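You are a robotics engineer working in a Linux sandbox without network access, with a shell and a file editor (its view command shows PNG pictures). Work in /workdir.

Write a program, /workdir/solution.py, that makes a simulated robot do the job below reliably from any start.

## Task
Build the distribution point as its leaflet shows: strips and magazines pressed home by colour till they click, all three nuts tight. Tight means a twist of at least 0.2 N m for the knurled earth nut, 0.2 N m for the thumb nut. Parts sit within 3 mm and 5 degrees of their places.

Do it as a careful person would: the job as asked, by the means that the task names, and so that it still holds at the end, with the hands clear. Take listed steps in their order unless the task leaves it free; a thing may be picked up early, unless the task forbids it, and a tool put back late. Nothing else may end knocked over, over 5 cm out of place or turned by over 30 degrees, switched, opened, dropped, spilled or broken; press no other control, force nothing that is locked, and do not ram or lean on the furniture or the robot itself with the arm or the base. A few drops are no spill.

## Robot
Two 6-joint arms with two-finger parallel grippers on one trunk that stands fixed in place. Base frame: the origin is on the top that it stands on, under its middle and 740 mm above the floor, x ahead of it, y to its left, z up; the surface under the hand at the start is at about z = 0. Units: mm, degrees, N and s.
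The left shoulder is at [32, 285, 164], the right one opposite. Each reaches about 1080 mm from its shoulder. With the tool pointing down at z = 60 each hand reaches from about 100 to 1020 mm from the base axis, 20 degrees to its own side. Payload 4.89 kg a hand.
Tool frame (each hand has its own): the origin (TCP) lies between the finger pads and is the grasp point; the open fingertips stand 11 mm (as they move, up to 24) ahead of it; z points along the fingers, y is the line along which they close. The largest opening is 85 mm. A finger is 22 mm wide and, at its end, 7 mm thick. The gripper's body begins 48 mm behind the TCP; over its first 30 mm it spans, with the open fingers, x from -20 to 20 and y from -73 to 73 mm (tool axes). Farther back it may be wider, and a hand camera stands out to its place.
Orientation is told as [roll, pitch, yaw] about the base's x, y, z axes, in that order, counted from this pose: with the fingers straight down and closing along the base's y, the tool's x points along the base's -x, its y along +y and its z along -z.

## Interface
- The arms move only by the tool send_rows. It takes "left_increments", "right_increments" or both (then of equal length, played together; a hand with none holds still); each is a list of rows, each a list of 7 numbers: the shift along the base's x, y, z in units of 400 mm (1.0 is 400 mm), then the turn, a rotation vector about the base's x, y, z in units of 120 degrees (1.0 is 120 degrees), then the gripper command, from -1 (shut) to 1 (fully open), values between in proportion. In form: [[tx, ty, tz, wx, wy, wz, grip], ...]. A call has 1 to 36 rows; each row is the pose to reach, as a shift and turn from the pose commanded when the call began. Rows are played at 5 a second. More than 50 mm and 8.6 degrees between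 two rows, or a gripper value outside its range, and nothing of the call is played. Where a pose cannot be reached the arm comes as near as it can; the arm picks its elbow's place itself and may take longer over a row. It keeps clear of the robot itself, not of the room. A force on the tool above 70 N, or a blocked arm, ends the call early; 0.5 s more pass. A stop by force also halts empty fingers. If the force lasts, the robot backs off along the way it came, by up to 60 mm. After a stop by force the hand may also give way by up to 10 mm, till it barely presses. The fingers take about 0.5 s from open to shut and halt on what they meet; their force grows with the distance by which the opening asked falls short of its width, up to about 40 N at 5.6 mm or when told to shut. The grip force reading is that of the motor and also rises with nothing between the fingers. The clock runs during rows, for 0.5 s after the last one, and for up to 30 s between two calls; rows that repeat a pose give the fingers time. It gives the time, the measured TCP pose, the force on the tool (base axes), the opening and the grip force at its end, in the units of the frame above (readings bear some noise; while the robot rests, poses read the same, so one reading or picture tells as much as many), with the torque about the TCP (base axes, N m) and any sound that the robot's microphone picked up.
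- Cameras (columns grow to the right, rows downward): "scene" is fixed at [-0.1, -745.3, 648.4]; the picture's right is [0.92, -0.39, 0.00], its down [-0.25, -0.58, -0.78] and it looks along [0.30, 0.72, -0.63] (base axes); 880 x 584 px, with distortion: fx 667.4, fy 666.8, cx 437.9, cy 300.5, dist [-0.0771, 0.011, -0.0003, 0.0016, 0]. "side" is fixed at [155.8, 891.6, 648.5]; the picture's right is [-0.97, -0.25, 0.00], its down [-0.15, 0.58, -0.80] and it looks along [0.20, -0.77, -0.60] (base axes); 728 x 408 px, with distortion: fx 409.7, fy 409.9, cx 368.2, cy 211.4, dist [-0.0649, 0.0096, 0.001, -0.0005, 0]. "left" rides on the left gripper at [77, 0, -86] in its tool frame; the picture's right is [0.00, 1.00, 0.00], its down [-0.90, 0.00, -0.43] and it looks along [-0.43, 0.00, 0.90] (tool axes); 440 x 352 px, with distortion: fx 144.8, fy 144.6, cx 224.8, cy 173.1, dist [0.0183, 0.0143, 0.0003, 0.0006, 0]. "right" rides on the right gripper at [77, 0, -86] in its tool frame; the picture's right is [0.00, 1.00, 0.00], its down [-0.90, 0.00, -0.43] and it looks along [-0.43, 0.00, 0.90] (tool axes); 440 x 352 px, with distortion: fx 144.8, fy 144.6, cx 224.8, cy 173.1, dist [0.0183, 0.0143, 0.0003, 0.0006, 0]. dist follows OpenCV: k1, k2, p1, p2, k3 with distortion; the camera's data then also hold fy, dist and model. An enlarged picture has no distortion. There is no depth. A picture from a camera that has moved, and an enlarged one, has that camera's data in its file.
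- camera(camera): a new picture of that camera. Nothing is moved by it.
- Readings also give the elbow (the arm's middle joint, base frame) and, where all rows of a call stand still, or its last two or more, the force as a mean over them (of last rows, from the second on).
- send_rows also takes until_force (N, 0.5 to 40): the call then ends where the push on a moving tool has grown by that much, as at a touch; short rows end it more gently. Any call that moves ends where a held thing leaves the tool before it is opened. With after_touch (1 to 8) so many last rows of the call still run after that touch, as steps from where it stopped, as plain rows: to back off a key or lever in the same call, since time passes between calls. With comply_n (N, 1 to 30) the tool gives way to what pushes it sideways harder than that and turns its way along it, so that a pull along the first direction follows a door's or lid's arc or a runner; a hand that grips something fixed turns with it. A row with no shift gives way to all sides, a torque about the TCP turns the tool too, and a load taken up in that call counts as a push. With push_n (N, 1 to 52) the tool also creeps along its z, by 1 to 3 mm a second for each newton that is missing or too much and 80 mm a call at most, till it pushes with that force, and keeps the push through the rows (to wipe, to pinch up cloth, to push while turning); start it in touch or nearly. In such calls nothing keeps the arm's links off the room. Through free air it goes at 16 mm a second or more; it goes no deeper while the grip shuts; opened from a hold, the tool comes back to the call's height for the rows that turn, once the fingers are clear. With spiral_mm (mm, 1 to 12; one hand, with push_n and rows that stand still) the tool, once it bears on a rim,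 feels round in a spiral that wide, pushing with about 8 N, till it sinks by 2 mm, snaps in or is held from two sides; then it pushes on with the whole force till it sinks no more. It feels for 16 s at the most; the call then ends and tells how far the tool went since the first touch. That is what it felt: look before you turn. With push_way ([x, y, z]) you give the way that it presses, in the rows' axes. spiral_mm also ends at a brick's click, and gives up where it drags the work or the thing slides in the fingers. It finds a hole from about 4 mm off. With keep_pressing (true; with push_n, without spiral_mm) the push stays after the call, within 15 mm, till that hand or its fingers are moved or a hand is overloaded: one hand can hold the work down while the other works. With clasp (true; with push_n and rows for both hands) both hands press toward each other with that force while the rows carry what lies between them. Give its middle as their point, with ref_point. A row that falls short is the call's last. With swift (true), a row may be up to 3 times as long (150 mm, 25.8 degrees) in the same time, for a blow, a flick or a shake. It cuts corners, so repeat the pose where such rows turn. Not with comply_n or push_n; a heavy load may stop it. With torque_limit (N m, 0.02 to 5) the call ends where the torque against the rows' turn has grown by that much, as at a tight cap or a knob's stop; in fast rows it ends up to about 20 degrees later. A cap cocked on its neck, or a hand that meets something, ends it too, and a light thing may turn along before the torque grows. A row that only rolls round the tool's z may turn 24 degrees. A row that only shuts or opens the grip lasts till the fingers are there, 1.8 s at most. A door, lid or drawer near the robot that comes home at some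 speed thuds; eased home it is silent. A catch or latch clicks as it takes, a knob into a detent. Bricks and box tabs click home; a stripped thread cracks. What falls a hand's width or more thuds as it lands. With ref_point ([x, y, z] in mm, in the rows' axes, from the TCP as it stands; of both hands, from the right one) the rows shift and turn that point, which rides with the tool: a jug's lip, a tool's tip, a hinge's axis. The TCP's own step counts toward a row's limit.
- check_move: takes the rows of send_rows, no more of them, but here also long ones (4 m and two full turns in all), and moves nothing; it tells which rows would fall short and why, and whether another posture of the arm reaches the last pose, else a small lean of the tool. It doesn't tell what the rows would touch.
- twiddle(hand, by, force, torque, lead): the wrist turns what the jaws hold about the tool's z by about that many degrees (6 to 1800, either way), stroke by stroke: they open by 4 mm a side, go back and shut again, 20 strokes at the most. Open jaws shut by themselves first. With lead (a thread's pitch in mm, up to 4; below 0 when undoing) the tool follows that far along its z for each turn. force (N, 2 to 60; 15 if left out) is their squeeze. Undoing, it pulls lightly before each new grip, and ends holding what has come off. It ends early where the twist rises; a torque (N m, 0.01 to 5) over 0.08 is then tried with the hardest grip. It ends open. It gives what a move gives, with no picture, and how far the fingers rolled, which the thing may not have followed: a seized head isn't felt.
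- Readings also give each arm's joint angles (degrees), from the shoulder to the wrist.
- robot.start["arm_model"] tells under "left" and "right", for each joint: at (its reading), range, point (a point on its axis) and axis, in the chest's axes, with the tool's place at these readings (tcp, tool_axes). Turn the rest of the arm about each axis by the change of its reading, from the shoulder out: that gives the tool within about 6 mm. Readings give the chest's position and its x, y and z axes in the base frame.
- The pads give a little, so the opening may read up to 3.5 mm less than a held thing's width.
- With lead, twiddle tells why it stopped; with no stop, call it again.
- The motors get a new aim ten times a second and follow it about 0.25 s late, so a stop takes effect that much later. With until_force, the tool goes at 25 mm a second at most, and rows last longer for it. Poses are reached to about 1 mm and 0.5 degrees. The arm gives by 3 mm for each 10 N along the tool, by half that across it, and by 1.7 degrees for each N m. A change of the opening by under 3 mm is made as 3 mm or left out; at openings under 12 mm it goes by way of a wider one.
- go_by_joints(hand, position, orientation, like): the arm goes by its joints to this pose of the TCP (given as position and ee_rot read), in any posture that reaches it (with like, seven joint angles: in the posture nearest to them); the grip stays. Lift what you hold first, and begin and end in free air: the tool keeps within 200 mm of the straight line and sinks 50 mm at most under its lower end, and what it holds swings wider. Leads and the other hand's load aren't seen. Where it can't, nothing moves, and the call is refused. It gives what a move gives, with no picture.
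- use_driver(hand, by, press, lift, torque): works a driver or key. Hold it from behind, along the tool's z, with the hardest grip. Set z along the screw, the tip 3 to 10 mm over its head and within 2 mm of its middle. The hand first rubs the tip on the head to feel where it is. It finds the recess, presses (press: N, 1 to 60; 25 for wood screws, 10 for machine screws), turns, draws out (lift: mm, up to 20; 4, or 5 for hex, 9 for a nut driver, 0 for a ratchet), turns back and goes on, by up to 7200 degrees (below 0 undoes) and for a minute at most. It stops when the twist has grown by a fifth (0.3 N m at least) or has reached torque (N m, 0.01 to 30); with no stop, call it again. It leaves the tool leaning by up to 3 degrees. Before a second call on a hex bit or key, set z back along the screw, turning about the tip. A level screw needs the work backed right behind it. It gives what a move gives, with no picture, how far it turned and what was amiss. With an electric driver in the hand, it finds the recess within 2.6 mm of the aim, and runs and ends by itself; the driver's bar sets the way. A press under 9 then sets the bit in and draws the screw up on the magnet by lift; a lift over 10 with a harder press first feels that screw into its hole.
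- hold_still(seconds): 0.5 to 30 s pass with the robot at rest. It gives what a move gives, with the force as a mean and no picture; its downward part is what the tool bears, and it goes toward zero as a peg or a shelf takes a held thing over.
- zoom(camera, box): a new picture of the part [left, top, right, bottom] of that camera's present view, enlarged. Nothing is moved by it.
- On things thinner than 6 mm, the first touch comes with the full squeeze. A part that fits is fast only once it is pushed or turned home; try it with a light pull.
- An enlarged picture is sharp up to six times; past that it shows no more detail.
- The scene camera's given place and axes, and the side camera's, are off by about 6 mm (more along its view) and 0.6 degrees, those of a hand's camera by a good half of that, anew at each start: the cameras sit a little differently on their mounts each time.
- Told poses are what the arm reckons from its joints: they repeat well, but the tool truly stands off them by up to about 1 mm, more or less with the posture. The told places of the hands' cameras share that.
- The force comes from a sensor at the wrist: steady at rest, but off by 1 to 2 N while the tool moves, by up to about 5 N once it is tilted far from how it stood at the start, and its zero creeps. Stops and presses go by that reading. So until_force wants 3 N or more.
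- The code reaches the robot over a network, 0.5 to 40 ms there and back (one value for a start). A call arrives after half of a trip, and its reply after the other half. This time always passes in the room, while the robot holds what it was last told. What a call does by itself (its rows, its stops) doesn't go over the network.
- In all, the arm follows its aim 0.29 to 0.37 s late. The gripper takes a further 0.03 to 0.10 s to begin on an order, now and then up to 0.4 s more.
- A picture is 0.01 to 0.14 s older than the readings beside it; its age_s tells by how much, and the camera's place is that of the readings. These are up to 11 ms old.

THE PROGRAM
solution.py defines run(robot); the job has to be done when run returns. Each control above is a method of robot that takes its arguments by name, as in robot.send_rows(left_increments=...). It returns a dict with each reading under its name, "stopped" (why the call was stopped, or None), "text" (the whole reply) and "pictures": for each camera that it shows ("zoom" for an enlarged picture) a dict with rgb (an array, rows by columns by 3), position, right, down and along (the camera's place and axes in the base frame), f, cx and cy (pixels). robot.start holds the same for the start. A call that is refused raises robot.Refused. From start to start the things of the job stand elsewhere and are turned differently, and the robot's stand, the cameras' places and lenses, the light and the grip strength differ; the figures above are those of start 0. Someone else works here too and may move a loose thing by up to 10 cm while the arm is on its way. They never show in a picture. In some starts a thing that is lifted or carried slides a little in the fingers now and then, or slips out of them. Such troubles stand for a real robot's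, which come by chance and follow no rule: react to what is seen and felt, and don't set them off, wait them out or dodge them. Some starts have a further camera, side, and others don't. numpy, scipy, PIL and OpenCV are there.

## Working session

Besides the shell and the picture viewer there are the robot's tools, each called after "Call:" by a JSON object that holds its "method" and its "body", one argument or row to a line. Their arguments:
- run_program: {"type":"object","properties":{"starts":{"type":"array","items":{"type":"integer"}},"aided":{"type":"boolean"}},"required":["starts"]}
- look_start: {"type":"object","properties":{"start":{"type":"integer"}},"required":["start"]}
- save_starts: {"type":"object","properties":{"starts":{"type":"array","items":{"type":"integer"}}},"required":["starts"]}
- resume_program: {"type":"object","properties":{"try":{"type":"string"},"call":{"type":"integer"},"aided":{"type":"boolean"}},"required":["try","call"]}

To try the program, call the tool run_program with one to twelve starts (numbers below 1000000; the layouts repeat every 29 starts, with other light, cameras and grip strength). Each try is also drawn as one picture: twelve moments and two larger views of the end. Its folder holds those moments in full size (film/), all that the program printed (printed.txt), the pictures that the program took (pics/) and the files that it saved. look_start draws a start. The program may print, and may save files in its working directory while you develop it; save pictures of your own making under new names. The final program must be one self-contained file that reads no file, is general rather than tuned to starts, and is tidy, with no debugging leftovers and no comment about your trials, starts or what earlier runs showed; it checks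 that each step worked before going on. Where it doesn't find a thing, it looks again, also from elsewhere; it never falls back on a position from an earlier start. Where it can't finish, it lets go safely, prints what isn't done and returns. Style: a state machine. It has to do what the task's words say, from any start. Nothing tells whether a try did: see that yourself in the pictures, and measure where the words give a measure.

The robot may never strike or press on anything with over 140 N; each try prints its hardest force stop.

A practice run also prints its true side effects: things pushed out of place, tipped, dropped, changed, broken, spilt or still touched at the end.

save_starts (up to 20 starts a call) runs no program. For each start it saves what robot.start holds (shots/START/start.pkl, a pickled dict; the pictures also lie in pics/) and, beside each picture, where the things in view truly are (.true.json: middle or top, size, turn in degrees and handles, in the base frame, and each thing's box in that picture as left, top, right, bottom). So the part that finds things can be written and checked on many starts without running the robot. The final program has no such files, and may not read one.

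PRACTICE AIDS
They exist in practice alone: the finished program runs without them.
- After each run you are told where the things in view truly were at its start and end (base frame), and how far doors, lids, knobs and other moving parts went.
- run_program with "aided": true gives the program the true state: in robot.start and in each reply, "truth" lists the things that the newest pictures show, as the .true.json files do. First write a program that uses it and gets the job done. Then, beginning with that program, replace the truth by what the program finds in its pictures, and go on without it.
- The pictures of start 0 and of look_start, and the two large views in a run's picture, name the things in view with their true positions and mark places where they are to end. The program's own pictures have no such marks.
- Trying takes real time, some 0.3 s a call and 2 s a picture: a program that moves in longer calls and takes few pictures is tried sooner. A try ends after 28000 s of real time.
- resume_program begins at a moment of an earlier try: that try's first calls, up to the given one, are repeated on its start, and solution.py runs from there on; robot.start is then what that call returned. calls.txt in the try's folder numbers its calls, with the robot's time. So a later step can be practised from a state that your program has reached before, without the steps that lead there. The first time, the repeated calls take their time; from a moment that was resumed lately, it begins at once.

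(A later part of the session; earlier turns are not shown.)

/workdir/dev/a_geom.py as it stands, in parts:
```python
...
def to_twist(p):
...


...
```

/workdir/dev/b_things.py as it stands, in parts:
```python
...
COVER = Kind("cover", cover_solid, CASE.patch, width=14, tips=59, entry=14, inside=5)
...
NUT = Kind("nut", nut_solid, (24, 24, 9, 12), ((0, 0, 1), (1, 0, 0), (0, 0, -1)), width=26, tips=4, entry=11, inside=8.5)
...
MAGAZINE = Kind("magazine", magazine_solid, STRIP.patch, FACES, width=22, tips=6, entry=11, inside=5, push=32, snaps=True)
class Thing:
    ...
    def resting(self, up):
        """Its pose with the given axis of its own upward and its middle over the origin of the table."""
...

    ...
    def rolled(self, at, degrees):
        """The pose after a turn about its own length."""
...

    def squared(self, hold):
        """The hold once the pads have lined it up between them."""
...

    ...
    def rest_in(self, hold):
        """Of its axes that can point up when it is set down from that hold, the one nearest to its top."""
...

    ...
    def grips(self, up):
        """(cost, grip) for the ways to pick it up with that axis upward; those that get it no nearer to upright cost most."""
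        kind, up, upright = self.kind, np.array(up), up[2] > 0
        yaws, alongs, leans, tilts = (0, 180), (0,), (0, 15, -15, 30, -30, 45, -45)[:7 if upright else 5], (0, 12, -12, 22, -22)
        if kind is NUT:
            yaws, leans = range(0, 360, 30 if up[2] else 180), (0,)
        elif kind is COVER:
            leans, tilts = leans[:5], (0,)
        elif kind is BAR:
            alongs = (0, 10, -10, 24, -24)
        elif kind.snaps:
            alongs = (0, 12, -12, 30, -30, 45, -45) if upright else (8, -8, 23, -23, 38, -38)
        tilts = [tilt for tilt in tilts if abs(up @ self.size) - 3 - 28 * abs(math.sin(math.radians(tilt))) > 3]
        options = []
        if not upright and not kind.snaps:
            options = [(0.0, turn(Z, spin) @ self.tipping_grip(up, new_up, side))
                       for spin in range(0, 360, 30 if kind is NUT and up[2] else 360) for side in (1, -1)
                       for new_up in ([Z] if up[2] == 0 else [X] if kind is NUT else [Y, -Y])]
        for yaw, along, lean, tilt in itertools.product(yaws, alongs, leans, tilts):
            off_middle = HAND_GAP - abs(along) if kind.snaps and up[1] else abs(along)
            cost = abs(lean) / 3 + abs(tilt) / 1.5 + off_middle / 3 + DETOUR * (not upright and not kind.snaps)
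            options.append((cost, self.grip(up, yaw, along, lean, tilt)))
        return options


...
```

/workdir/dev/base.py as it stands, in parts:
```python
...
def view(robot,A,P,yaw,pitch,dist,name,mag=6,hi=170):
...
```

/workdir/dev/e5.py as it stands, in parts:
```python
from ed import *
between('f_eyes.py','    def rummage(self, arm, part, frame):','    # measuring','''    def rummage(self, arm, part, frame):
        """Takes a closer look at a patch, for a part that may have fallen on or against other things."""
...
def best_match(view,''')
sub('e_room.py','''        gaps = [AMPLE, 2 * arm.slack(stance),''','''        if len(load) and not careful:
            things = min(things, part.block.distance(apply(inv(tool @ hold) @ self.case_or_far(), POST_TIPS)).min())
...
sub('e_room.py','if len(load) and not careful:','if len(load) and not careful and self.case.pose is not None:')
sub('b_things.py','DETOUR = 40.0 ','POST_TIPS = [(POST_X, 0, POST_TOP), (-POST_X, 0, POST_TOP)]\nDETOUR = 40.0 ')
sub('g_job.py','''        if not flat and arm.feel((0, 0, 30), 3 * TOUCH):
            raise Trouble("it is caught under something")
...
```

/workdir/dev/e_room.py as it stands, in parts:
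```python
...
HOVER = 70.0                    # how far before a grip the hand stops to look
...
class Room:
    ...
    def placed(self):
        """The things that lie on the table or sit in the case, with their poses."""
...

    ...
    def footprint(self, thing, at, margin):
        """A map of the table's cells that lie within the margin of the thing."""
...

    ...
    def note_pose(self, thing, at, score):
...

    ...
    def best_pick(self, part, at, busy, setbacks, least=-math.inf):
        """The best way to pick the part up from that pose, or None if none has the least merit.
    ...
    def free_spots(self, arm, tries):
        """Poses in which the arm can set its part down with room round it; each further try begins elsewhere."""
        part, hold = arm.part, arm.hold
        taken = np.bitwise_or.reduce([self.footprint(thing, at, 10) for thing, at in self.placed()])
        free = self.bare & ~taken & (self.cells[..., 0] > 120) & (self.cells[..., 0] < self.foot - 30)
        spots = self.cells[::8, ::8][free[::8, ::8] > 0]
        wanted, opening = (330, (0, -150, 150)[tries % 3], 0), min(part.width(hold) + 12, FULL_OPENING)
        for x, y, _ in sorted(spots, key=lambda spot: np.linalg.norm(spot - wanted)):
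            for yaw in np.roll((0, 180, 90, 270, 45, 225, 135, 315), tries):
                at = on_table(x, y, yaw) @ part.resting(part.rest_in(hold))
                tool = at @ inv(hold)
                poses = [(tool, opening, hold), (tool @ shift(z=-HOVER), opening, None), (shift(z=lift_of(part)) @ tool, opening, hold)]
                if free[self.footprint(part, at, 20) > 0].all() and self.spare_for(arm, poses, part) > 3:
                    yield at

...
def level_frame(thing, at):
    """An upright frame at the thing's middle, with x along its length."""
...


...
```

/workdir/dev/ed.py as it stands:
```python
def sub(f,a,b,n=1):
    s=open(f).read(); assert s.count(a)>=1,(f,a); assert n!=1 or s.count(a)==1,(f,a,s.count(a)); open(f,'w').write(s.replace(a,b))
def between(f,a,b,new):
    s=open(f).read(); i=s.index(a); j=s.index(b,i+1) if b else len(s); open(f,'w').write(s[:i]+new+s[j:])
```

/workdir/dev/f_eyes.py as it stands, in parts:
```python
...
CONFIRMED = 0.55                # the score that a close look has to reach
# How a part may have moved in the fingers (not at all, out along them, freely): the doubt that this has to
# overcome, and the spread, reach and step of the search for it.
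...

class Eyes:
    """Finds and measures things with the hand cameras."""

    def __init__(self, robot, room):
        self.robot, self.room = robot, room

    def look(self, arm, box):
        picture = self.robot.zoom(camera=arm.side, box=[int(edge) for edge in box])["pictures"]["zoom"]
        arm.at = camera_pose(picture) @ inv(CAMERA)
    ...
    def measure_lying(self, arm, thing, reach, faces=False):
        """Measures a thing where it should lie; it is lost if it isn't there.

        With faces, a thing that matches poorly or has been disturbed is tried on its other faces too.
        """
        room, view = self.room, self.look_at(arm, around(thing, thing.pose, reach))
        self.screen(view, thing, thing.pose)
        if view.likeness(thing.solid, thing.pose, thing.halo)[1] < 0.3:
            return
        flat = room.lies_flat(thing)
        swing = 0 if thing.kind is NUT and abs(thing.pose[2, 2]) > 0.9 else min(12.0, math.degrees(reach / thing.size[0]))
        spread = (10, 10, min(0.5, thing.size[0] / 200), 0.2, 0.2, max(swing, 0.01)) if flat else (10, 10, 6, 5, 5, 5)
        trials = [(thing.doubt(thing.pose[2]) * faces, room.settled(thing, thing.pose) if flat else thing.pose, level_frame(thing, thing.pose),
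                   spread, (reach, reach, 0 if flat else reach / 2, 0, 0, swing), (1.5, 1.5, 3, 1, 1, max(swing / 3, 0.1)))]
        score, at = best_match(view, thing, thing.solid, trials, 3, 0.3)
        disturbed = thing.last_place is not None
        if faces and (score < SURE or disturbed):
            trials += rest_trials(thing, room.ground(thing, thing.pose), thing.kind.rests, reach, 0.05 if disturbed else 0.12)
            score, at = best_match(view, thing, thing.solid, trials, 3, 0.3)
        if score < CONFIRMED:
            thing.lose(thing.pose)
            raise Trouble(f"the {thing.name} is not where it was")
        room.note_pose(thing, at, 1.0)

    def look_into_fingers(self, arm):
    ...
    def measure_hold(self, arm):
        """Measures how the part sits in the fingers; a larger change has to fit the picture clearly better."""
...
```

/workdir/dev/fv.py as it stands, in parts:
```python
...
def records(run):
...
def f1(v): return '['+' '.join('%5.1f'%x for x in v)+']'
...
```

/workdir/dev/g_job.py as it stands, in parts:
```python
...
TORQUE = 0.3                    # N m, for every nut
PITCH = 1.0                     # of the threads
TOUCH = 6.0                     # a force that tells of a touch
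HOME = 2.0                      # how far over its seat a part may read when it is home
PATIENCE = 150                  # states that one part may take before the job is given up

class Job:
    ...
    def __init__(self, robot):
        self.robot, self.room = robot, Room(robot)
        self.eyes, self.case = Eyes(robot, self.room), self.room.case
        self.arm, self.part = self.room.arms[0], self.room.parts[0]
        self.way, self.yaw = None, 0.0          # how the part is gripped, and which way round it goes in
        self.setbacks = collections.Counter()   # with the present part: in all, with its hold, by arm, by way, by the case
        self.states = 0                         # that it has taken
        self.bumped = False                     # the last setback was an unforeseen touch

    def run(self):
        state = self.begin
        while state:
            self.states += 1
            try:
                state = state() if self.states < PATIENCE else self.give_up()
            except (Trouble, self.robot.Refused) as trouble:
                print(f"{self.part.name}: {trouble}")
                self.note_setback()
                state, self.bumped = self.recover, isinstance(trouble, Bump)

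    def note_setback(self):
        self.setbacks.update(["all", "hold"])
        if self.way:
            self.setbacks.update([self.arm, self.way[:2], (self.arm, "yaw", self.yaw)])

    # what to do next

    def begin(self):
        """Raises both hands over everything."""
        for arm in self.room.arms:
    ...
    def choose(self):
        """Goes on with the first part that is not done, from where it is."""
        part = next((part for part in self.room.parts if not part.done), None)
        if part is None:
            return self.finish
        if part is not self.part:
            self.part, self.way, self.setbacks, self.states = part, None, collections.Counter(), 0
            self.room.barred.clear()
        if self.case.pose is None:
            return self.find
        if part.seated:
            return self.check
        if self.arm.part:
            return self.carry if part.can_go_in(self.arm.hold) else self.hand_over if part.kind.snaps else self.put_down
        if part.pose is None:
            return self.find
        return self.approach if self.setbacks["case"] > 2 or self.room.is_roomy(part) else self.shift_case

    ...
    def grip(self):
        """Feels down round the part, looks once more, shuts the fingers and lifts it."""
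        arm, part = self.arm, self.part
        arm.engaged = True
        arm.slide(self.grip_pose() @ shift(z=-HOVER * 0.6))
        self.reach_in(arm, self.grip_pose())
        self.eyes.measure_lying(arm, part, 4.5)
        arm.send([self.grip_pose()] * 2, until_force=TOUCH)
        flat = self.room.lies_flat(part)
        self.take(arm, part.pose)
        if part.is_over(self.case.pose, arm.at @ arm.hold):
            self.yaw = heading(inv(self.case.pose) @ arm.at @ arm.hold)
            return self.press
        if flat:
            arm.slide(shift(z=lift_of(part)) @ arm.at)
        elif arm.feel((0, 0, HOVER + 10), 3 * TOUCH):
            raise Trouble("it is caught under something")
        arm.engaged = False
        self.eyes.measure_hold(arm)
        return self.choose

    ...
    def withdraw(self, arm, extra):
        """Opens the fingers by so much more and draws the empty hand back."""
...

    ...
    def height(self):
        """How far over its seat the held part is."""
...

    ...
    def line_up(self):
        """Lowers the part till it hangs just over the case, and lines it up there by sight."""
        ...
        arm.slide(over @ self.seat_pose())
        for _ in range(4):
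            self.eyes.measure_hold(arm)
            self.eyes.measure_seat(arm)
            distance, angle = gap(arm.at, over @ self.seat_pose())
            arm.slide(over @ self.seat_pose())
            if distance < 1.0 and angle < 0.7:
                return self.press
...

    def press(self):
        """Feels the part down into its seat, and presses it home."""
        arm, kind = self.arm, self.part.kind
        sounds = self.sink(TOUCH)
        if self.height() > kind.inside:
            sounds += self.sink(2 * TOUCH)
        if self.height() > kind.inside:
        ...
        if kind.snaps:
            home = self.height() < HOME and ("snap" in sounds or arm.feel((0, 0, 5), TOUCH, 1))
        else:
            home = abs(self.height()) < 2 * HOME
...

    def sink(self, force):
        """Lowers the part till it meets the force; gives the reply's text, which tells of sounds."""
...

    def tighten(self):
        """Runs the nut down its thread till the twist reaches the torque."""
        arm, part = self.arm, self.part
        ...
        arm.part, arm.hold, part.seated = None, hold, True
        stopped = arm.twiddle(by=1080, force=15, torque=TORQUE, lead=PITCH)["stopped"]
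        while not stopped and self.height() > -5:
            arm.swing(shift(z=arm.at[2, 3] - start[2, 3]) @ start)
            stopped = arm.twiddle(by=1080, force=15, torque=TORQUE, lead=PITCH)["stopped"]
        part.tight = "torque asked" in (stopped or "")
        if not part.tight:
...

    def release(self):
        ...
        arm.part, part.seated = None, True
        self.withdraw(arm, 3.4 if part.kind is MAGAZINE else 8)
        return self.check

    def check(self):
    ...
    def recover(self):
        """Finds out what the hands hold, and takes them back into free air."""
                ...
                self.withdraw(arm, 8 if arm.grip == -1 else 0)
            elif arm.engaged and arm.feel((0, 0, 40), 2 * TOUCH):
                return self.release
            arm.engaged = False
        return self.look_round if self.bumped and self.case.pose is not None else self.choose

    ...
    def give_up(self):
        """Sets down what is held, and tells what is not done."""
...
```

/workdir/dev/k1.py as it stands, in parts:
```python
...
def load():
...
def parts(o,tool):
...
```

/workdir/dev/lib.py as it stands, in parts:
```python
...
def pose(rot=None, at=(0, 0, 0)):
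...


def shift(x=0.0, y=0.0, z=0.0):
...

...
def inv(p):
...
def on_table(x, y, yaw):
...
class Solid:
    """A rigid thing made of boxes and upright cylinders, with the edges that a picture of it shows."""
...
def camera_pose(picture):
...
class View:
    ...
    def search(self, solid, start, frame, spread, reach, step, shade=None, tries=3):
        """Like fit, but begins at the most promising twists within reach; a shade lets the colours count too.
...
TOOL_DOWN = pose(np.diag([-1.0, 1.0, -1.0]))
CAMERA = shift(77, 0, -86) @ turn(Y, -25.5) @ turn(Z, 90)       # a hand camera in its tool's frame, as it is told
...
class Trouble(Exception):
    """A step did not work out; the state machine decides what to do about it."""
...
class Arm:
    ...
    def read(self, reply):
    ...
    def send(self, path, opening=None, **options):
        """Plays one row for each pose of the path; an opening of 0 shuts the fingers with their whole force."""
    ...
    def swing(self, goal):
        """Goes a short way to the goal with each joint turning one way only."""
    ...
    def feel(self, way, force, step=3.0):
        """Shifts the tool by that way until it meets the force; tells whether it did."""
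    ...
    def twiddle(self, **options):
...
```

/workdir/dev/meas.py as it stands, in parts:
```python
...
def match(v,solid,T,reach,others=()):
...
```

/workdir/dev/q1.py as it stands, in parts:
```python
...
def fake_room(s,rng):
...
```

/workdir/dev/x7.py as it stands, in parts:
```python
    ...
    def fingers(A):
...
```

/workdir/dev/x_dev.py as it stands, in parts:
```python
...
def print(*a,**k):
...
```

```bash
cd /workdir/dev; cp g_job.py /tmp/g_job.bak; python3 - <<'E'
from ed import *
g='g_job.py'
sub(g,'''PATIENCE = 150                  # states that one part may take before the job is given up''','''PATIENCE = 750.0                # seconds that one part may take before the job is given up''')
sub(g,'''        self.states = 0                         # that it has taken
''','''        self.begun = self.clock()               # when its turn came
''')
sub(g,'''        state = self.begin
        while state:
            self.states += 1
            try:
                state = state() if self.states < PATIENCE else self.give_up()
            except (Trouble, self.robot.Refused) as trouble:
                print(f"{self.part.name}: {trouble}")
                self.note_setback()
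                state, self.bumped = self.recover, isinstance(trouble, Bump)
''','''        state = self.begin
        while state not in (self.give_up, self.finish):
            try:
                state = state()
            except Exception as trouble:        # whatever it was, the hands first go back into free air
                print(f"{self.part.name}: {trouble}")
                self.note_setback()
                state, self.bumped = self.recover, isinstance(trouble, Bump)
            if state in (self.approach, self.carry, self.recover) and self.is_hopeless():
                state = self.give_up
        while state:
            state = state()

    def clock(self):
        return max(arm.reply["time_s"] for arm in self.room.arms)

    def is_hopeless(self):
        return self.clock() - self.begun > PATIENCE or self.setbacks["all"] > 40
''')
sub(g,'''            self.part, self.way, self.setbacks, self.states = part, None, collections.Counter(), 0''','''            self.part, self.way, self.setbacks, self.begun = part, None, collections.Counter(), self.clock()''')
sub(g,'''        elif arm.feel((0, 0, HOVER + 10), 3 * TOUCH):''','''        elif arm.feel((0, 0, HOVER + 10), (1.3 if part.kind.snaps else 3) * TOUCH):''')
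sub(g,'''        arm, kind = self.arm, self.part.kind
        sounds = self.sink(TOUCH)
''','''        arm, kind = self.arm, self.part.kind
        from_above = self.height() > kind.entry
        sounds = self.sink(TOUCH)
''')
sub(g,'''        if kind is NUT:
            return self.tighten
''','''        if kind is NUT:
            return self.turn_over if from_above and self.height() < HOME / 2 else self.tighten
''')
sub(g,'''            home = self.height() < HOME and ("snap" in sounds or arm.feel((0, 0, 5), TOUCH, 1))
''','''            home = self.height() < 2 * HOME if "snap" in sounds else self.height() < HOME and arm.feel((0, 0, 5), TOUCH, 1)
''')
sub(g,'''    def tighten(self):
''','''    def turn_over(self):
        """A nut that sinks to its seat without meeting the thread is on its head, unless it has slid in the fingers."""
        arm = self.arm
        self.eyes.measure_hold(arm)
        if self.height() > HOME / 2:
            return self.tighten
        arm.hold = self.part.rolled(arm.hold, 180)
        raise Trouble("it does not meet the thread this way up")

    def tighten(self):
''')
sub(g,'''        stopped = arm.twiddle(by=1080, force=15, torque=TORQUE, lead=PITCH)["stopped"]
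        while not stopped and self.height() > -5:
            arm.swing(shift(z=arm.at[2, 3] - start[2, 3]) @ start)
            stopped = arm.twiddle(by=1080, force=15, torque=TORQUE, lead=PITCH)["stopped"]
''','''        for _ in range(4):
            stopped = arm.twiddle(by=1080, force=15, torque=TORQUE, lead=PITCH)["stopped"]
            if stopped or self.height() < -5:
                break
            arm.swing(shift(z=arm.at[2, 3] - start[2, 3]) @ start)
''')
sub(g,'''        self.withdraw(arm, 3.4 if part.kind is MAGAZINE else 8)
        return self.check
''','''        self.withdraw(arm, 3.4 if part.kind is MAGAZINE else 8)
        return self.choose
''')
sub(g,'''            elif arm.engaged and arm.feel((0, 0, 40), 2 * TOUCH):
                return self.release
''','''            elif arm.engaged and arm.feel((0, 0, 40), (2 if arm.part.kind is COVER else 1) * TOUCH):
                return self.release     # it is fast, and a harder pull would lift the case
''')
sub(g,'''        self.states = 0
        for step in (self.recover, self.put_down, self.let_go):
            with contextlib.suppress(Trouble, self.robot.Refused):
                if step == self.recover or self.arm.part:
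                    step()
''','''        with contextlib.suppress(Exception):
            if self.recover() == self.release:
                self.release()
        for step in (self.put_down, self.let_go):
            with contextlib.suppress(Exception):
                if self.arm.part:
                    step()
''')
e='e_room.py'
sub(e,'''        options = []
        for yaw in range(0, 360, 30 if part.kind is NUT else 180):
''','''        if self.case.pose is None:
            return []
        options = []
        for yaw in range(0, 360, 30 if part.kind is NUT else 180):
''')
sub(e,'''np.bitwise_or.reduce([self.footprint(thing, at, 10) for thing, at in self.placed()])''','''np.bitwise_or.reduce([0 * self.bare, *(self.footprint(thing, at, 10) for thing, at in self.placed())])''')
f='f_eyes.py'
sub(f,'''# How a part may have moved''','''HUB = Solid(cylinders=[(0, 0, 8, 0, 5.3, "~")], rings=[(0, 0, 0, 8), (0, 0, -0.3, 3.3)], spacing=1.0)     # a nut's underside
# How a part may have moved''')
sub(f,'''        room.note_pose(thing, at, 1.0)
''','''        room.note_pose(thing, face_of(view, thing, at) if faces and thing.kind is NUT and abs(at[2, 2]) > 0.95 else at, 1.0)
''')
sub(f,'''class Eyes:''','''def face_of(view, nut, at):
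    """The pose of a nut that lies flat: on its head if its hub shows on top, upright if it clearly does not."""
    upright, over = (at, nut.rolled(at, 180))[::1 if at[2, 2] > 0 else -1]
    over, share = view.search(HUB, over, level_frame(nut, at), (5, 5, 0.3, 0.1, 0.1, 0.1), (4.5, 4.5, 0, 0, 0, 0), (1.5,) * 6)
    return over if share > 0.92 else upright if share < 0.6 else at


class Eyes:''')
b='b_things.py'
sub(b,'''        if kind is NUT:
            yaws, leans = range(0, 360, 30 if up[2] else 180), (0,)
''','''        if kind is NUT and up[2]:
            yaws, leans = range(0, 360, 30), (0,)
        elif kind is NUT:
            alongs, leans = (0, 6, -6), (0, 20, -20, 40, -40)
''')
E
python3 build.py; cat > r3.py <<'E'
from q1 import *
R=fake_room(9,np.random.default_rng(0))
R.case.pose=on_table(321,86,-92)
for p in R.parts[:-1]: p.pose=None; p.seated=p.done=True
n=R.parts[-1]
for a in R.arms: a.at=shift(z=450-a.at[2,3])@a.at
for x in (423,425,428):
  for yaw in (-2,178):
    n.pose=on_table(x,86,yaw)@n.resting(X); t=time.time()
    w=R.best_pick(n,n.pose,R.arms[0],collections.Counter())
    print(x,yaw,w and (w.arm.side,w.number,w.opening,round(w.merit),(n.pose@w.grip)[:3,2].round(2),n.rest_in(n.squared(inv(w.grip)))),round(time.time()-t))
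E
python3 r3.py; grep -n "did not get to it" ../runs/029_start42/log.txt | head -2; n=$(grep -n "did not get to it" ../runs/029_start42/log.txt | head -1 | cut -d: -f1); sed -n "$((n-5)),$((n))p" ../runs/029_start42/log.txt | sed 's/joint angles: \[[^]]*\]//' | cut -c1-420
```

```text
423 -2 ('right', 32, 42, -46, array([-0.34,  0.01, -0.94]), array([-1,  0,  0])) 0
423 178 ('right', 132, 42, -46, array([-0.34,  0.01, -0.94]), array([1, 0, 0])) 0
425 -2 ('right', 32, 42, -45, array([-0.34,  0.01, -0.94]), array([-1,  0,  0])) 0
425 178 ('right', 132, 42, -45, array([-0.34,  0.01, -0.94]), array([1, 0, 0])) 0
428 -2 ('right', 32, 42, -45, array([-0.34,  0.01, -0.94]), array([-1,  0,  0])) 0
428 178 ('right', 132, 42, -45, array([-0.34,  0.01, -0.94]), array([1, 0, 0])) 0
276:## TROUBLE in hand_over: the hand did not get to it
294:## TROUBLE in hand_over: the hand did not get to it
#240 L send_rows {'left_increments': '28r [326.3, -703.4, -123.2, -27.0, -47.0, -112.9, -0.1]'} -> time_s: 411.4; position: [337.0, 69.8, 318.4]; ee_rot: [-44.8, -0.3, 0.0]; force: [0.6, 2.1, -0.9]; moment: [-0.35, 0.1, -0.12]; width: 39.6; finger_force: 0.0; 
##   see 241_90 measure_offered green strip q=0.84 like=0.80/0.7 d=[-1.3 -1.3 -4.9 -2.1 -0.2 -0.4] at=[331.5 -1.8 245.3] yaw=179.4 up=[-0.0 0.7 0.7] px=2.1 cpu=0.2
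#242 L send_rows {'left_increments': '4r [0.3, -22.1, -20.1, 1.7, -0.0, -0.5, -0.1]'} -> time_s: 413.2; position: [337.7, 47.7, 298.4]; ee_rot: [-43.5, -0.3, -0.7]; force: [0.3, 1.9, -1.2]; moment: [-0.37, 0.08, -0.06]; width: 39.6; finger_force: 0.0; 
##   see 243_91 measure_offered green strip q=0.82 like=0.75/0.7 d=[-1.2 -1.3 -3.3 -0.5 -0.0 -0.5] at=[331.5 -1.0 246.8] yaw=179.5 up=[-0.0 0.7 0.7] px=2.1 cpu=0.2
#244 L send_rows {'left_increments': '15r [-0.5, -27.6, -29.7, 0.0, 0.0, 0.0, -0.1]', 'until_force': 6.0} -> time_s: 417.1; position: [337.4, 19.7, 268.6]; ee_rot: [-43.5, -0.3, -0.7]; force: [0.6, 1.9, -0.2]; moment: [-0.27, 0.12, -0.1]; width: 39.6; finger_force: 0.0; 
## TROUBLE in hand_over: the hand did not get to it
```

```bash
cd /workdir/dev; grep -n "^def gap" -A6 a_geom.py; grep -n "did not get to it" -B6 ../runs/029_start42/solution.py; sed -n '275p' ../runs/029_start42/log.txt;  sed -n '277,294p' ../runs/029_start42/log.txt | sed 's/joint angles: \[[^]]*\]//' | cut -c1-260
```

```text
72:def gap(a, b):
73-    """Distance and angle between two poses."""
74-    d = to_twist(inv(a) @ b)
75-    return np.linalg.norm(d[:3]), np.linalg.norm(d[3:])
76-
77-
78-def nearest_axis(direction):
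1914-        return self.choose
1915-
1916-    def reach_in(self, arm, tool):
1917-        if arm.feel(tool[:3, 3] - arm.at[:3, 3], TOUCH):
1918-            raise Bump("the open fingers met something")
1919-        if gap(arm.at, tool)[0] > 3:
1920:            raise Trouble("the hand did not get to it")
#244 L send_rows {'left_increments': '15r [-0.5, -27.6, -29.7, 0.0, 0.0, 0.0, -0.1]', 'until_force': 6.0} -> time_s: 417.1; position: [337.4, 19.7, 268.6]; ee_rot: [-43.5, -0.3, -0.7]; force: [0.6, 1.9, -0.2]; moment: [-0.27, 0.12, -0.1]; width: 39.6; finger_force: 0.0; joint angles: [18.3, -16.0, 0.0, 129.5, 129.7, 49.0, 23.6]
## STATE recover green strip right t=417 call=244 way=(100, 47) hold=[0.6 -0.2 -0.4 0.0 -0.3 0.4]
#245 R hold_still {'seconds': 0.5} -> time_s: 418.1; position: [291.1, 0.3, 271.6]; ee_rot: [-45.2, 0.4, 179.8]; force: [-0.2, 0.3, -1.7]; mean force: [-0.35, 0.26, -1.83]; moment: [0.06, 0.05, -0.03]; width: 31.9; finger_force: 38.6; 
#246 L send_rows {'left_increments': '13r [0.2, 24.1, 25.4, 0.0, 0.0, 0.0, -0.1]', 'until_force': 12.0} -> time_s: 421.4; position: [337.5, 43.8, 294.1]; ee_rot: [-43.6, -0.3, -0.7]; force: [0.6, 2.7, -0.8]; moment: [-0.41, 0.1, -0.12]; width: 39.6; finger_for
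#247 L send_rows {'left_increments': '4r [0.2, 24.1, 25.4, 0.0, 0.0, 0.0, -0.1]'} -> time_s: 422.8; position: [337.9, 68.4, 319.3]; ee_rot: [-43.6, -0.3, -0.7]; force: [0.0, 1.4, -0.8]; moment: [-0.3, 0.04, -0.05]; width: 39.6; finger_force: 0.1; 
## STATE choose green strip right t=423 call=247 way=(100, 47) hold=[0.6 -0.2 -0.4 0.0 -0.3 0.4]
## STATE hand_over green strip right t=423 call=247 way=(100, 47) hold=[0.6 -0.2 -0.4 0.0 -0.3 0.4]
#248 L check_move {'left_increments': '13r [69.6, 431.5, 122.4, 42.1, 13.3, 34.1, -0.1]'} -> every row is in reach
#249 L send_rows {'left_increments': '14r [69.6, 431.5, 122.4, 42.1, 13.3, 34.1, -0.1]'} -> time_s: 426.7; position: [407.0, 499.0, 442.0]; ee_rot: [0.2, -0.1, 34.9]; force: [0.3, 0.6, 1.4]; moment: [-0.1, 0.03, 0.0]; width: 39.6; finger_force: 0.0; 
#250 R check_move {'right_increments': '3r [0.3, -0.9, 80.8, -0.2, -0.1, 0.2, -1.0]'} -> every row is in reach
#251 R send_rows {'right_increments': '4r [0.3, -0.9, 80.8, -0.2, -0.1, 0.2, -1.0]'} -> time_s: 428.2; position: [291.5, -0.6, 352.9]; ee_rot: [-44.8, 0.5, -179.7]; force: [-0.5, 0.1, -2.0]; moment: [0.1, 0.02, -0.06]; width: 31.9; finger_force: 37.8; 
##   see 252_92 measure_hold green strip* q=0.87 like=0.00/0.0 d=[-0.0 -0.0 0.0 -0.0 0.0 -0.2] at=[330.4 0.2 330.9] yaw=-179.6 up=[-0.0 0.7 0.7] px=2.0 cpu=0.1
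#253 L check_move {'left_increments': '13r [-70.2, -430.1, -42.5, -43.7, -14.1, -32.8, -0.1]'} -> every row is in reach
#254 L send_rows {'left_increments': '14r [-70.2, -430.1, -42.5, -43.7, -14.1, -32.8, -0.1]'} -> time_s: 431.9; position: [337.4, 69.8, 399.5]; ee_rot: [-44.9, -0.2, 0.2]; force: [-0.2, 3.3, -0.4]; moment: [-0.43, 0.02, -0.03]; width: 39.6; finger_force: 0.0; 
##   see 255_93 measure_offered green strip q=0.84 like=0.81/0.7 d=[-1.8 -0.8 -4.3 -1.7 0.1 -0.5] at=[332.3 -1.8 327.0] yaw=-179.9 up=[-0.0 0.7 0.7] px=2.1 cpu=0.2
#256 L send_rows {'left_increments': '4r [-0.2, -22.2, -19.9, 1.5, -0.4, -0.0, -0.1]'} -> time_s: 433.7; position: [336.7, 47.5, 379.6]; ee_rot: [-43.7, -0.5, 0.1]; force: [-0.4, 2.9, 0.1]; moment: [-0.34, -0.01, -0.01]; width: 39.6; finger_force: 0.0; 
##   see 257_94 measure_offered green strip q=0.82 like=0.74/0.6 d=[-2.0 -0.4 -3.7 -0.5 0.4 -0.7] at=[332.6 -2.0 328.0] yaw=-179.8 up=[-0.0 0.7 0.7] px=2.1 cpu=0.2
#258 L send_rows {'left_increments': '15r [0.9, -27.9, -29.9, 0.0, 0.0, 0.0, -0.1]', 'until_force': 6.0} -> time_s: 437.6; position: [337.7, 19.4, 350.1]; ee_rot: [-43.7, -0.5, 0.1]; force: [0.1, 2.3, -0.1]; moment: [-0.3, 0.07, -0.07]; width: 39.6; finger_for
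## TROUBLE in hand_over: the hand did not get to it
```

```bash
cd /workdir/dev; cat > r4.py <<'E'
from fv import *
import re
for run in ('029_start42','029_start41'):
  log=open(f'/workdir/runs/{run}/log.txt').read().split('\n'); pos={}
  for l in log:
    m=re.match(r'#(\d+) (\w) .*position: \[([^\]]*)\]; ee_rot: \[([^\]]*)\]',l)
    if m: pos[int(m[1])]=(m[2],np.array(eval(m[3])),eval(m[4]))
  for r in records(run):
    if r['caller']=='measure_offered' and r['n']-1 in pos:
        s,p,e=pos[r['n']-1]; T=pose(Rotation.from_euler('xyz',e,degrees=True).as_matrix(),p)@TOOL_DOWN
        print(run,r['n'],s,f1(to_twist(inv(T@CAMERA)@r['cam'])))
for s in range(0,12):
    st=pickle.load(open(f'/workdir/shots/{s}/start.pkl','rb'))
    print(s,[f1(to_twist(inv(pose(Rotation.from_euler('xyz',st[k+'_ee_rot'],degrees=True).as_matrix(),st[k+'_position'])@TOOL_DOWN@CAMERA)@camera_pose(st['pictures'][k]))) for k in ('left','right')])
E
python3 r4.py; sed -n 55,76p a_geom.py; cat ../runs/029_start42/calls.txt | sed -n 238,246p; ls ../runs/029_start42/pics | grep -E "^24[0-9]"
```

```text
029_start42 241 L [ -0.5   2.7  -4.3  -0.2   0.1   0.1]
029_start42 243 L [ -0.3   2.7  -4.5  -0.2   0.1   0.1]
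029_start42 255 L [ -0.2   3.0  -4.6  -0.2   0.1   0.1]
029_start42 257 L [ -0.9   3.0  -4.2  -0.2   0.2   0.1]
029_start42 269 L [ -0.2   3.0  -4.5  -0.2   0.2   0.1]
029_start42 271 L [ -0.7   3.1  -4.6  -0.2   0.2   0.1]
029_start42 284 L [ -1.2   1.9  -4.5  -0.2   0.2   0.1]
029_start42 286 L [ -0.9   1.9  -5.1  -0.2   0.2   0.1]
029_start42 300 L [ -1.1   1.7  -5.0  -0.2   0.2   0.1]
029_start42 302 L [ -1.0   1.8  -4.9  -0.2   0.2   0.1]
029_start42 316 L [ -1.1   2.1  -5.1  -0.2   0.3   0.1]
029_start42 318 L [ -1.0   2.1  -4.8  -0.2   0.2   0.1]
029_start42 320 L [ -1.2   1.8  -5.4  -0.2   0.2   0.1]
029_start41 319 R [ -2.0   2.4  -2.4  -0.1   0.1  -0.2]
029_start41 321 R [ -1.9   2.8  -2.4  -0.1   0.2  -0.2]
029_start41 323 R [ -1.8   2.2  -2.3  -0.1   0.1  -0.3]
029_start41 399 L [ -0.8  -0.1   2.6  -0.3   0.0  -0.2]
029_start41 401 L [ -0.8  -0.6   2.2  -0.3   0.1  -0.2]
029_start41 403 L [ -0.8  -0.6   2.3  -0.3   0.1  -0.2]
029_start41 450 R [ -1.8   2.5  -2.4  -0.1   0.1  -0.2]
029_start41 452 R [ -2.2   2.4  -2.6  -0.1   0.2  -0.3]
029_start41 454 R [ -1.9   2.6  -2.2  -0.1   0.1  -0.3]
0 ['[ -0.5  -0.9   0.9   0.0   0.0   0.0]', '[ -0.4   0.6  -0.5   0.0   0.1   0.0]']
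1 ['[ -0.5  -0.4   0.4  -0.0   0.0   0.1]', '[ -0.4   0.6  -0.1   0.0   0.0   0.1]']
2 ['[ -0.6  -0.1   0.9  -0.0   0.0  -0.0]', '[ -0.1   1.0  -0.1   0.0   0.1  -0.1]']
3 ['[  0.0  -0.4   0.5  -0.0  -0.0   0.0]', '[ -0.1   0.3  -0.3   0.0   0.0  -0.0]']
4 ['[  0.7   0.2   0.7  -0.1  -0.1  -0.1]', '[  0.5   0.3  -0.3  -0.0  -0.1  -0.1]']
5 ['[  0.3   0.1   0.9  -0.0   0.1  -0.0]', '[  0.2   0.4  -0.3   0.0   0.1  -0.0]']
6 ['[  0.0   0.6   1.0   0.1  -0.0  -0.0]', '[  0.1   0.9  -0.0  -0.0  -0.0  -0.1]']
7 ['[  0.4   0.3   0.7   0.0  -0.2  -0.1]', '[  0.2   0.6  -0.5   0.0  -0.2  -0.1]']
8 ['[  0.0  -0.5   0.6  -0.0  -0.0   0.1]', '[ -0.1   0.3  -0.5   0.1  -0.1   0.1]']
9 ['[  0.9  -0.2   0.7   0.0  -0.0   0.1]', '[  0.2   0.1  -0.5   0.0  -0.0   0.1]']
10 ['[ -0.1   0.3   1.0  -0.0  -0.1   0.0]', '[  0.2   0.7  -0.1   0.0  -0.0   0.1]']
11 ['[ -0.5   0.2   0.9  -0.0  -0.1  -0.0]', '[  0.2   0.5  -0.2   0.0  -0.1  -0.1]']
    return v / np.maximum(np.linalg.norm(v, axis=-1, keepdims=True), 1e-12)


def rotvec_of(p):
    """The turn of a pose as a rotation vector in degrees."""
    return Rotation.from_matrix(p[:3, :3]).as_rotvec(degrees=True)


def from_twist(twist):
    """A pose from a shift and a rotation vector in degrees."""
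    return pose(rotvec_matrix(np.radians(twist[3:])), twist[:3])


def to_twist(p):
    return np.concatenate([p[:3, 3], rotvec_of(p)])


def gap(a, b):
    """Distance and angle between two poses."""
    d = to_twist(inv(a) @ b)
    return np.linalg.norm(d[:3]), np.linalg.norm(d[3:])

238 404.7 s zoom
239 405.2 s check_move
240 411.4 s send_rows
241 411.4 s zoom
242 413.2 s send_rows
243 413.2 s zoom
244 417.1 s send_rows
245 418.1 s hold_still
246 421.4 s send_rows
240_zoom.json
240_zoom.png
241_zoom.json
241_zoom.png
243_zoom.json
243_zoom.png
244_zoom.json
244_zoom.png
```

```bash
cd /workdir/dev; cat > r4.py <<'E'
from fv import *
import json
for n in (240,241,243,244):
    j=json.load(open(f'/workdir/runs/029_start42/pics/{n}_zoom.json')); print(n,(camera_pose(j)@inv(CAMERA))[:3,3].round(1))
for r in records('029_start42'):
    if r['n'] in(241,243): print(r['n'],r['at'].round(3),np.linalg.det(r['at'][:3,:3]))
E
python3 r4.py; grep -n "def feel" -A10 ../runs/029_start42/solution.py;  grep -n "def send" -A10 ../runs/029_start42/solution.py; head -c 1500 ../runs/029_start42/printed.txt
```

```text
240 [190.8 214.8  73.8]
241 [190.8 214.8  73.9]
243 [189.9 214.3  74.7]
244 [189.9 214.3  74.7]
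241 [[-1.0000e+00 -1.1000e-02  3.0000e-03  3.3155e+02]
 [ 1.0000e-02 -7.3000e-01  6.8400e-01 -1.7740e+00]
 [-5.0000e-03  6.8400e-01  7.3000e-01  2.4533e+02]
 [ 0.0000e+00  0.0000e+00  0.0000e+00  1.0000e+00]] 1.0000000000000007
243 [[-1.00000e+00 -1.30000e-02  1.00000e-03  3.31489e+02]
 [ 9.00000e-03 -7.10000e-01  7.04000e-01 -1.03800e+00]
 [-8.00000e-03  7.04000e-01  7.11000e-01  2.46769e+02]
 [ 0.00000e+00  0.00000e+00  0.00000e+00  1.00000e+00]] 1.0000000000000004
975:    def feel(self, way, force, step=3.0):
976-        """Shifts the tool by that way until it meets the force; tells whether it did."""
977-        count = min(MAX_ROWS - 1, math.ceil(np.linalg.norm(way) / step))
978-        path = [pose(at=np.multiply(way, k / count)) @ self.at for k in range(1, count + 1)]
979-        stopped = self.send(path + path[-1:], until_force=force)["stopped"]
980-        if stopped and "force" not in stopped:
981-            raise Trouble(f"the {self.side} arm was stopped: {stopped}")
982-        return bool(stopped)
983-
984-    def twiddle(self, **options):
985-        reply = self.read(self.robot.twiddle(hand=self.side, **options))
915:    def send(self, path, opening=None, **options):
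916-        """Plays one row for each pose of the path; an opening of 0 shuts the fingers with their whole force."""
917-        if opening is not None:
918-            self.grip = float(np.clip(2 * opening / FULL_OPENING - 1, -1, 1))
919-        reply = self.read(self.robot.send_rows(**{self.side + "_increments": self.rows(path)}, **options))
920-        distance, angle = gap(path[-1], self.measured)
921-        arrived = not reply["stopped"] and "push_n" not in options and distance < 2.0 and angle < 1.0
922-        self.at = path[-1] if arrived else self.measured
923-        return reply
924-
925-    def line(self, goal, step=25.0):
[t=136 call=134 carry] earth nut: the right arm would come too near the robot
[t=417 call=244 hand_over] green strip: the hand did not get to it
[t=438 call=258 hand_over] green strip: the hand did not get to it
[t=458 call=272 hand_over] green strip: the hand did not get to it
[t=483 call=287 hand_over] green strip: the hand did not get to it
[t=513 call=303 hand_over] green strip: the hand did not get to it
[t=576 call=348 press] green strip: it did not go home, and is 2.7 mm over its seat
[t=588 call=354 carry] green strip: the case is not where it was
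the case was not found
not done: green strip, orange strip, blue strip, green magazine, orange magazine, blue magazine, cover, first thumb nut, second thumb nut
Traceback (most recent call last):
  File "solution.py", line 2271, in develop
    try: job.run()
         ~~~~~~~^^
  File "solution.py", line 1756, in run
    state = state() if self.states < PATIENCE else self.give_up()
            ~~~~~^^
  File "solution.py", line 2259, in g
    r=f()
  File "solution.py", line 2139, in give_up
    step()
    ~~~~^^
  File "solution.py", line 2259, in g
    r=f()
  File "solution.py", line 1958, in put_down
    tool = self.room.best_spot(arm, self.setbacks["all"]) @ inv(arm.hold)
           ~~~~~~~~~~~~~~~~~~~^^^^^^^^^^^^^^^^^^^^^^^^^^^
  File "solution.py", line 1433, in best_spot
    way = self.best_pick(arm.part, at, arm, collections.Counter(), least)
  File "solution.py", line 1326, in best_pick
    seats[way[:2]] = self.sea
```

```bash
cd /workdir/dev; cat > r4.py <<'E'
from fv import *
import json,glob
for f in sorted(glob.glob('/workdir/runs/029_start42/pics/*_zoom.json'))[:400]:
    j=json.load(open(f)); p=(camera_pose(j)@inv(CAMERA))[:3,3]
    if abs(p[0]-337)<8 and 10<p[1]<80 and 280<p[2]<330: print(f[-14:],p.round(1))
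E
python3 r4.py; python3 sl.py 029_start42 313 323 all | cut -c1-250
```

```text
/272_zoom.json [338.7  67.6 316. ]
/274_zoom.json [339.2  45.8 296. ]
/335_zoom.json [336.1  66.9 317.9]
/337_zoom.json [336.   44.5 296. ]
#313 L check_move {left: 30r [-69.5,-430.7,-42.8,25.6,-80.5,-194.6,-0.1]} -> every row is in reach
#314 L {left: 24r [-11.5,-347.6,-44.5,3.9,-50.8,-159.8,-0.1]} -> t533.9; p[395.1,151.9,396.8]; r[29.4,-20.2,-137.6]; F[0.4,2.6,0.1]; M[-0.34,0.1,-0.12]; w39.6; ff0.1;
#315 L {left: 8r [-58,-83.1,1.7,-7.2,-24.9,-38.9,-0.1]} -> t536.1; p[337.5,69.2,398.7]; r[45,0,-179.9]; F[0.2,2.6,-0.9]; M[-0.4,0.07,-0.09]; w39.6; ff0.1;
see 316_105 offered green strip q=0.86 like=0.78/0.6 d=[1.7 -0.5 -3.5 -0.8 -0.5 -0.6] at=[328.8 -2.0 327.2] yaw=179.4 up=[0 0.7 0.7] px=2.1 cpu=0.2
#317 L {left: 4r [-0.2,-21.1,-19.6,0.9,-0.1,-0.8,-0.1]} -> t537.9; p[337.7,48.1,379]; r[44,0.2,179.2]; F[0.4,2.2,-0.8]; M[-0.36,0.09,-0.1]; w39.6; ff0.2;
see 318_106 offered green strip q=0.79 like=0.72/0.7 d=[2.0 -0.5 -5.0 -0.4 -0.3 -0.4] at=[328.6 -3.2 326.3] yaw=179.6 up=[0 0.7 0.7] px=2.1 cpu=0.2
#319 L {left: 16r [-0.8,-30.1,-30.8,0,0,0,-0.1],until_force: 6.0} -> t541.9; p[336.2,17.7,348]; r[44,0.2,179.2]; F[0.2,2.6,-0.8]; M[-0.4,0.07,-0.07]; w39.6; ff0.0;
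see 320_107 offered green strip q=0.70 like=0.63/0.7 d=[1.7 -0.8 -3.8 -0.6 -0.4 -0.6] at=[328.9 -2.0 326.9] yaw=179.4 up=[0 0.7 0.7] px=2.1 cpu=0.1
#321 L {left: 1r [0,0,0,0,0,0,-1]} -> t543.2; p[336.2,17.8,348.1]; r[44.1,0.2,179.2]; mF[0.5,2.76,-0.43]; M[-0.04,0.08,-0.05]; w19.9; ff38.0;
see 322_108 learn_hold green strip q=0.80 like=0.00/0.0 d=[0 -0.1 -0.1 -0.1 -0.1 -0] at=[328.9 -1.9 327] yaw=179.3 up=[0 0.7 0.7] px=2.0 cpu=0.0
#323 R {right: 1r [0,0,0,0,0,0,0.2]} -> t544.4; p[291.6,-0.6,352.2]; r[-45.2,0.3,179.8]; mF[-0.35,0.18,-1.4]; M[0.09,0,-0.07]; w49.9; ff0.0;
```

```bash
cd /workdir/dev; cat > r4.py <<'E'
from fv import *
import json,glob,re,os
for run in sorted(glob.glob('/workdir/runs/02[89]_*')):
  R={'L':[],'R':[]}
  for l in open(run+'/log.txt'):
    m=re.match(r'#(\d+) (\w) send.*position: \[([^\]]*)\]; ee_rot: \[([^\]]*)\]',l)
    if m: R[m[2]].append(pose(Rotation.from_euler('xyz',eval(m[4]),degrees=True).as_matrix(),eval(m[3]))@TOOL_DOWN)
  fs=sorted(glob.glob(run+'/pics/*_zoom.json'),key=lambda f:int(os.path.basename(f).split('_')[0])); out={'L':[],'R':[]}
  rec=[r for r in records(os.path.basename(run))]
  pos={}
  for l in open(run+'/log.txt'):
    m=re.match(r'#(\d+) (\w) send.*position: \[([^\]]*)\]; ee_rot: \[([^\]]*)\]',l)
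    if m: pos[int(m[1])]=(m[2],pose(Rotation.from_euler('xyz',eval(m[4]),degrees=True).as_matrix(),eval(m[3]))@TOOL_DOWN)
  for r in rec:
    if r['n']-1 in pos and pos[r['n']-1][0]==r['side'][0].upper() and r['caller'] in('measure_hold','measure_lying','learn_hold'):
        s,T=pos[r['n']-1]; out[s].append(np.r_[to_twist(inv(T)@r['tool'])[:3],T[2,2]])
  for s in 'LR':
    a=np.array(out[s])
    if len(a): print(run[-11:],s,len(a),'mean',f1(a[:,:3].mean(0)),'sd',f1(a[:,:3].std(0)),'tilted',f1(a[a[:,3]>-0.9,:3].mean(0)) if (a[:,3]>-0.9).any() else '')
E
python3 r4.py
```

```text
028_start30 L 15 mean [ -0.1   0.4   0.8] sd [  0.5   0.4   0.1] tilted [  0.6  -0.3   0.9]
028_start30 R 83 mean [ -0.5   0.0  -0.6] sd [  0.2   0.3   0.2] tilted [ -0.3   0.5  -0.1]
028_start35 L 65 mean [ -0.3  -0.2   0.6] sd [  0.4   0.3   0.1] tilted 
028_start35 R 41 mean [  0.1  -0.1  -0.5] sd [  0.3   0.2   0.2] tilted [  0.1  -0.1  -0.7]
028_start77 L 51 mean [ -0.6   0.1   0.6] sd [  0.2   0.4   0.2] tilted [  0.0  -0.2   0.6]
028_start77 R 51 mean [ -0.3  -0.0  -0.4] sd [  0.3   0.3   0.2] tilted [ -0.5   0.2  -0.3]
028_start78 L 34 mean [  0.2  -0.1   0.5] sd [  0.2   0.4   0.1] tilted 
028_start78 R 79 mean [ -0.1  -0.1  -0.4] sd [  0.3   0.3   0.2] tilted [ -0.1   0.0  -0.4]
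029_start36 L 77 mean [ -0.1  -0.2   0.8] sd [  0.4   0.4   0.2] tilted [ -0.2  -0.1   1.0]
029_start36 R 45 mean [ -0.4  -0.1  -0.6] sd [  0.4   0.4   0.2] tilted [  0.4   0.1  -0.5]
029_start37 L 39 mean [ -0.5   0.6   0.9] sd [  0.4   0.3   0.2] tilted [ -0.2   1.3  -0.1]
029_start37 R 73 mean [ -0.3   0.3  -0.6] sd [  0.4   0.3   0.2] tilted [ -0.4  -0.5  -0.1]
029_start38 L 64 mean [ -0.5  -0.1   0.8] sd [  0.5   0.5   0.1] tilted [ -0.1  -0.3   0.7]
029_start38 R 41 mean [ -0.3  -0.3  -0.5] sd [  0.3   0.3   0.2] tilted [  0.3  -0.3  -0.2]
029_start39 L 36 mean [ -0.8   0.1   0.8] sd [  0.2   0.4   0.2] tilted [ -0.8   0.7   0.5]
029_start39 R 60 mean [ -0.3   0.2  -0.5] sd [  0.3   0.4   0.2] tilted 
029_start40 L 53 mean [ -0.3  -0.4   0.7] sd [  0.4   0.3   0.2] tilted [ -0.7  -0.4   0.3]
029_start40 R 62 mean [  0.0  -0.1  -0.4] sd [  0.2   0.3   0.2] tilted [  0.2  -0.0  -0.3]
029_start41 L 83 mean [ -0.1  -0.1   0.6] sd [  0.3   0.3   0.2] tilted [ -0.7  -0.4   0.7]
029_start41 R 31 mean [ -0.0  -0.2  -0.5] sd [  0.2   0.1   0.2] tilted [ -0.3   0.0  -0.6]
029_start42 L 5 mean [ -1.6   0.4   2.9] sd [  0.5   0.3   0.1] tilted 
029_start42 R 42 mean [ -0.1  -0.3  -0.5] sd [  0.3   0.2   0.2] tilted [  0.3  -0.3  -0.4]
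029_start43 L 32 mean [ -0.3   0.2   0.8] sd [  0.6   0.5   0.2] tilted [ -1.0   0.3   0.8]
029_start43 R 76 mean [ -0.5  -0.0  -0.6] sd [  0.3   0.3   0.2] tilted [  0.6  -0.3   0.1]
```

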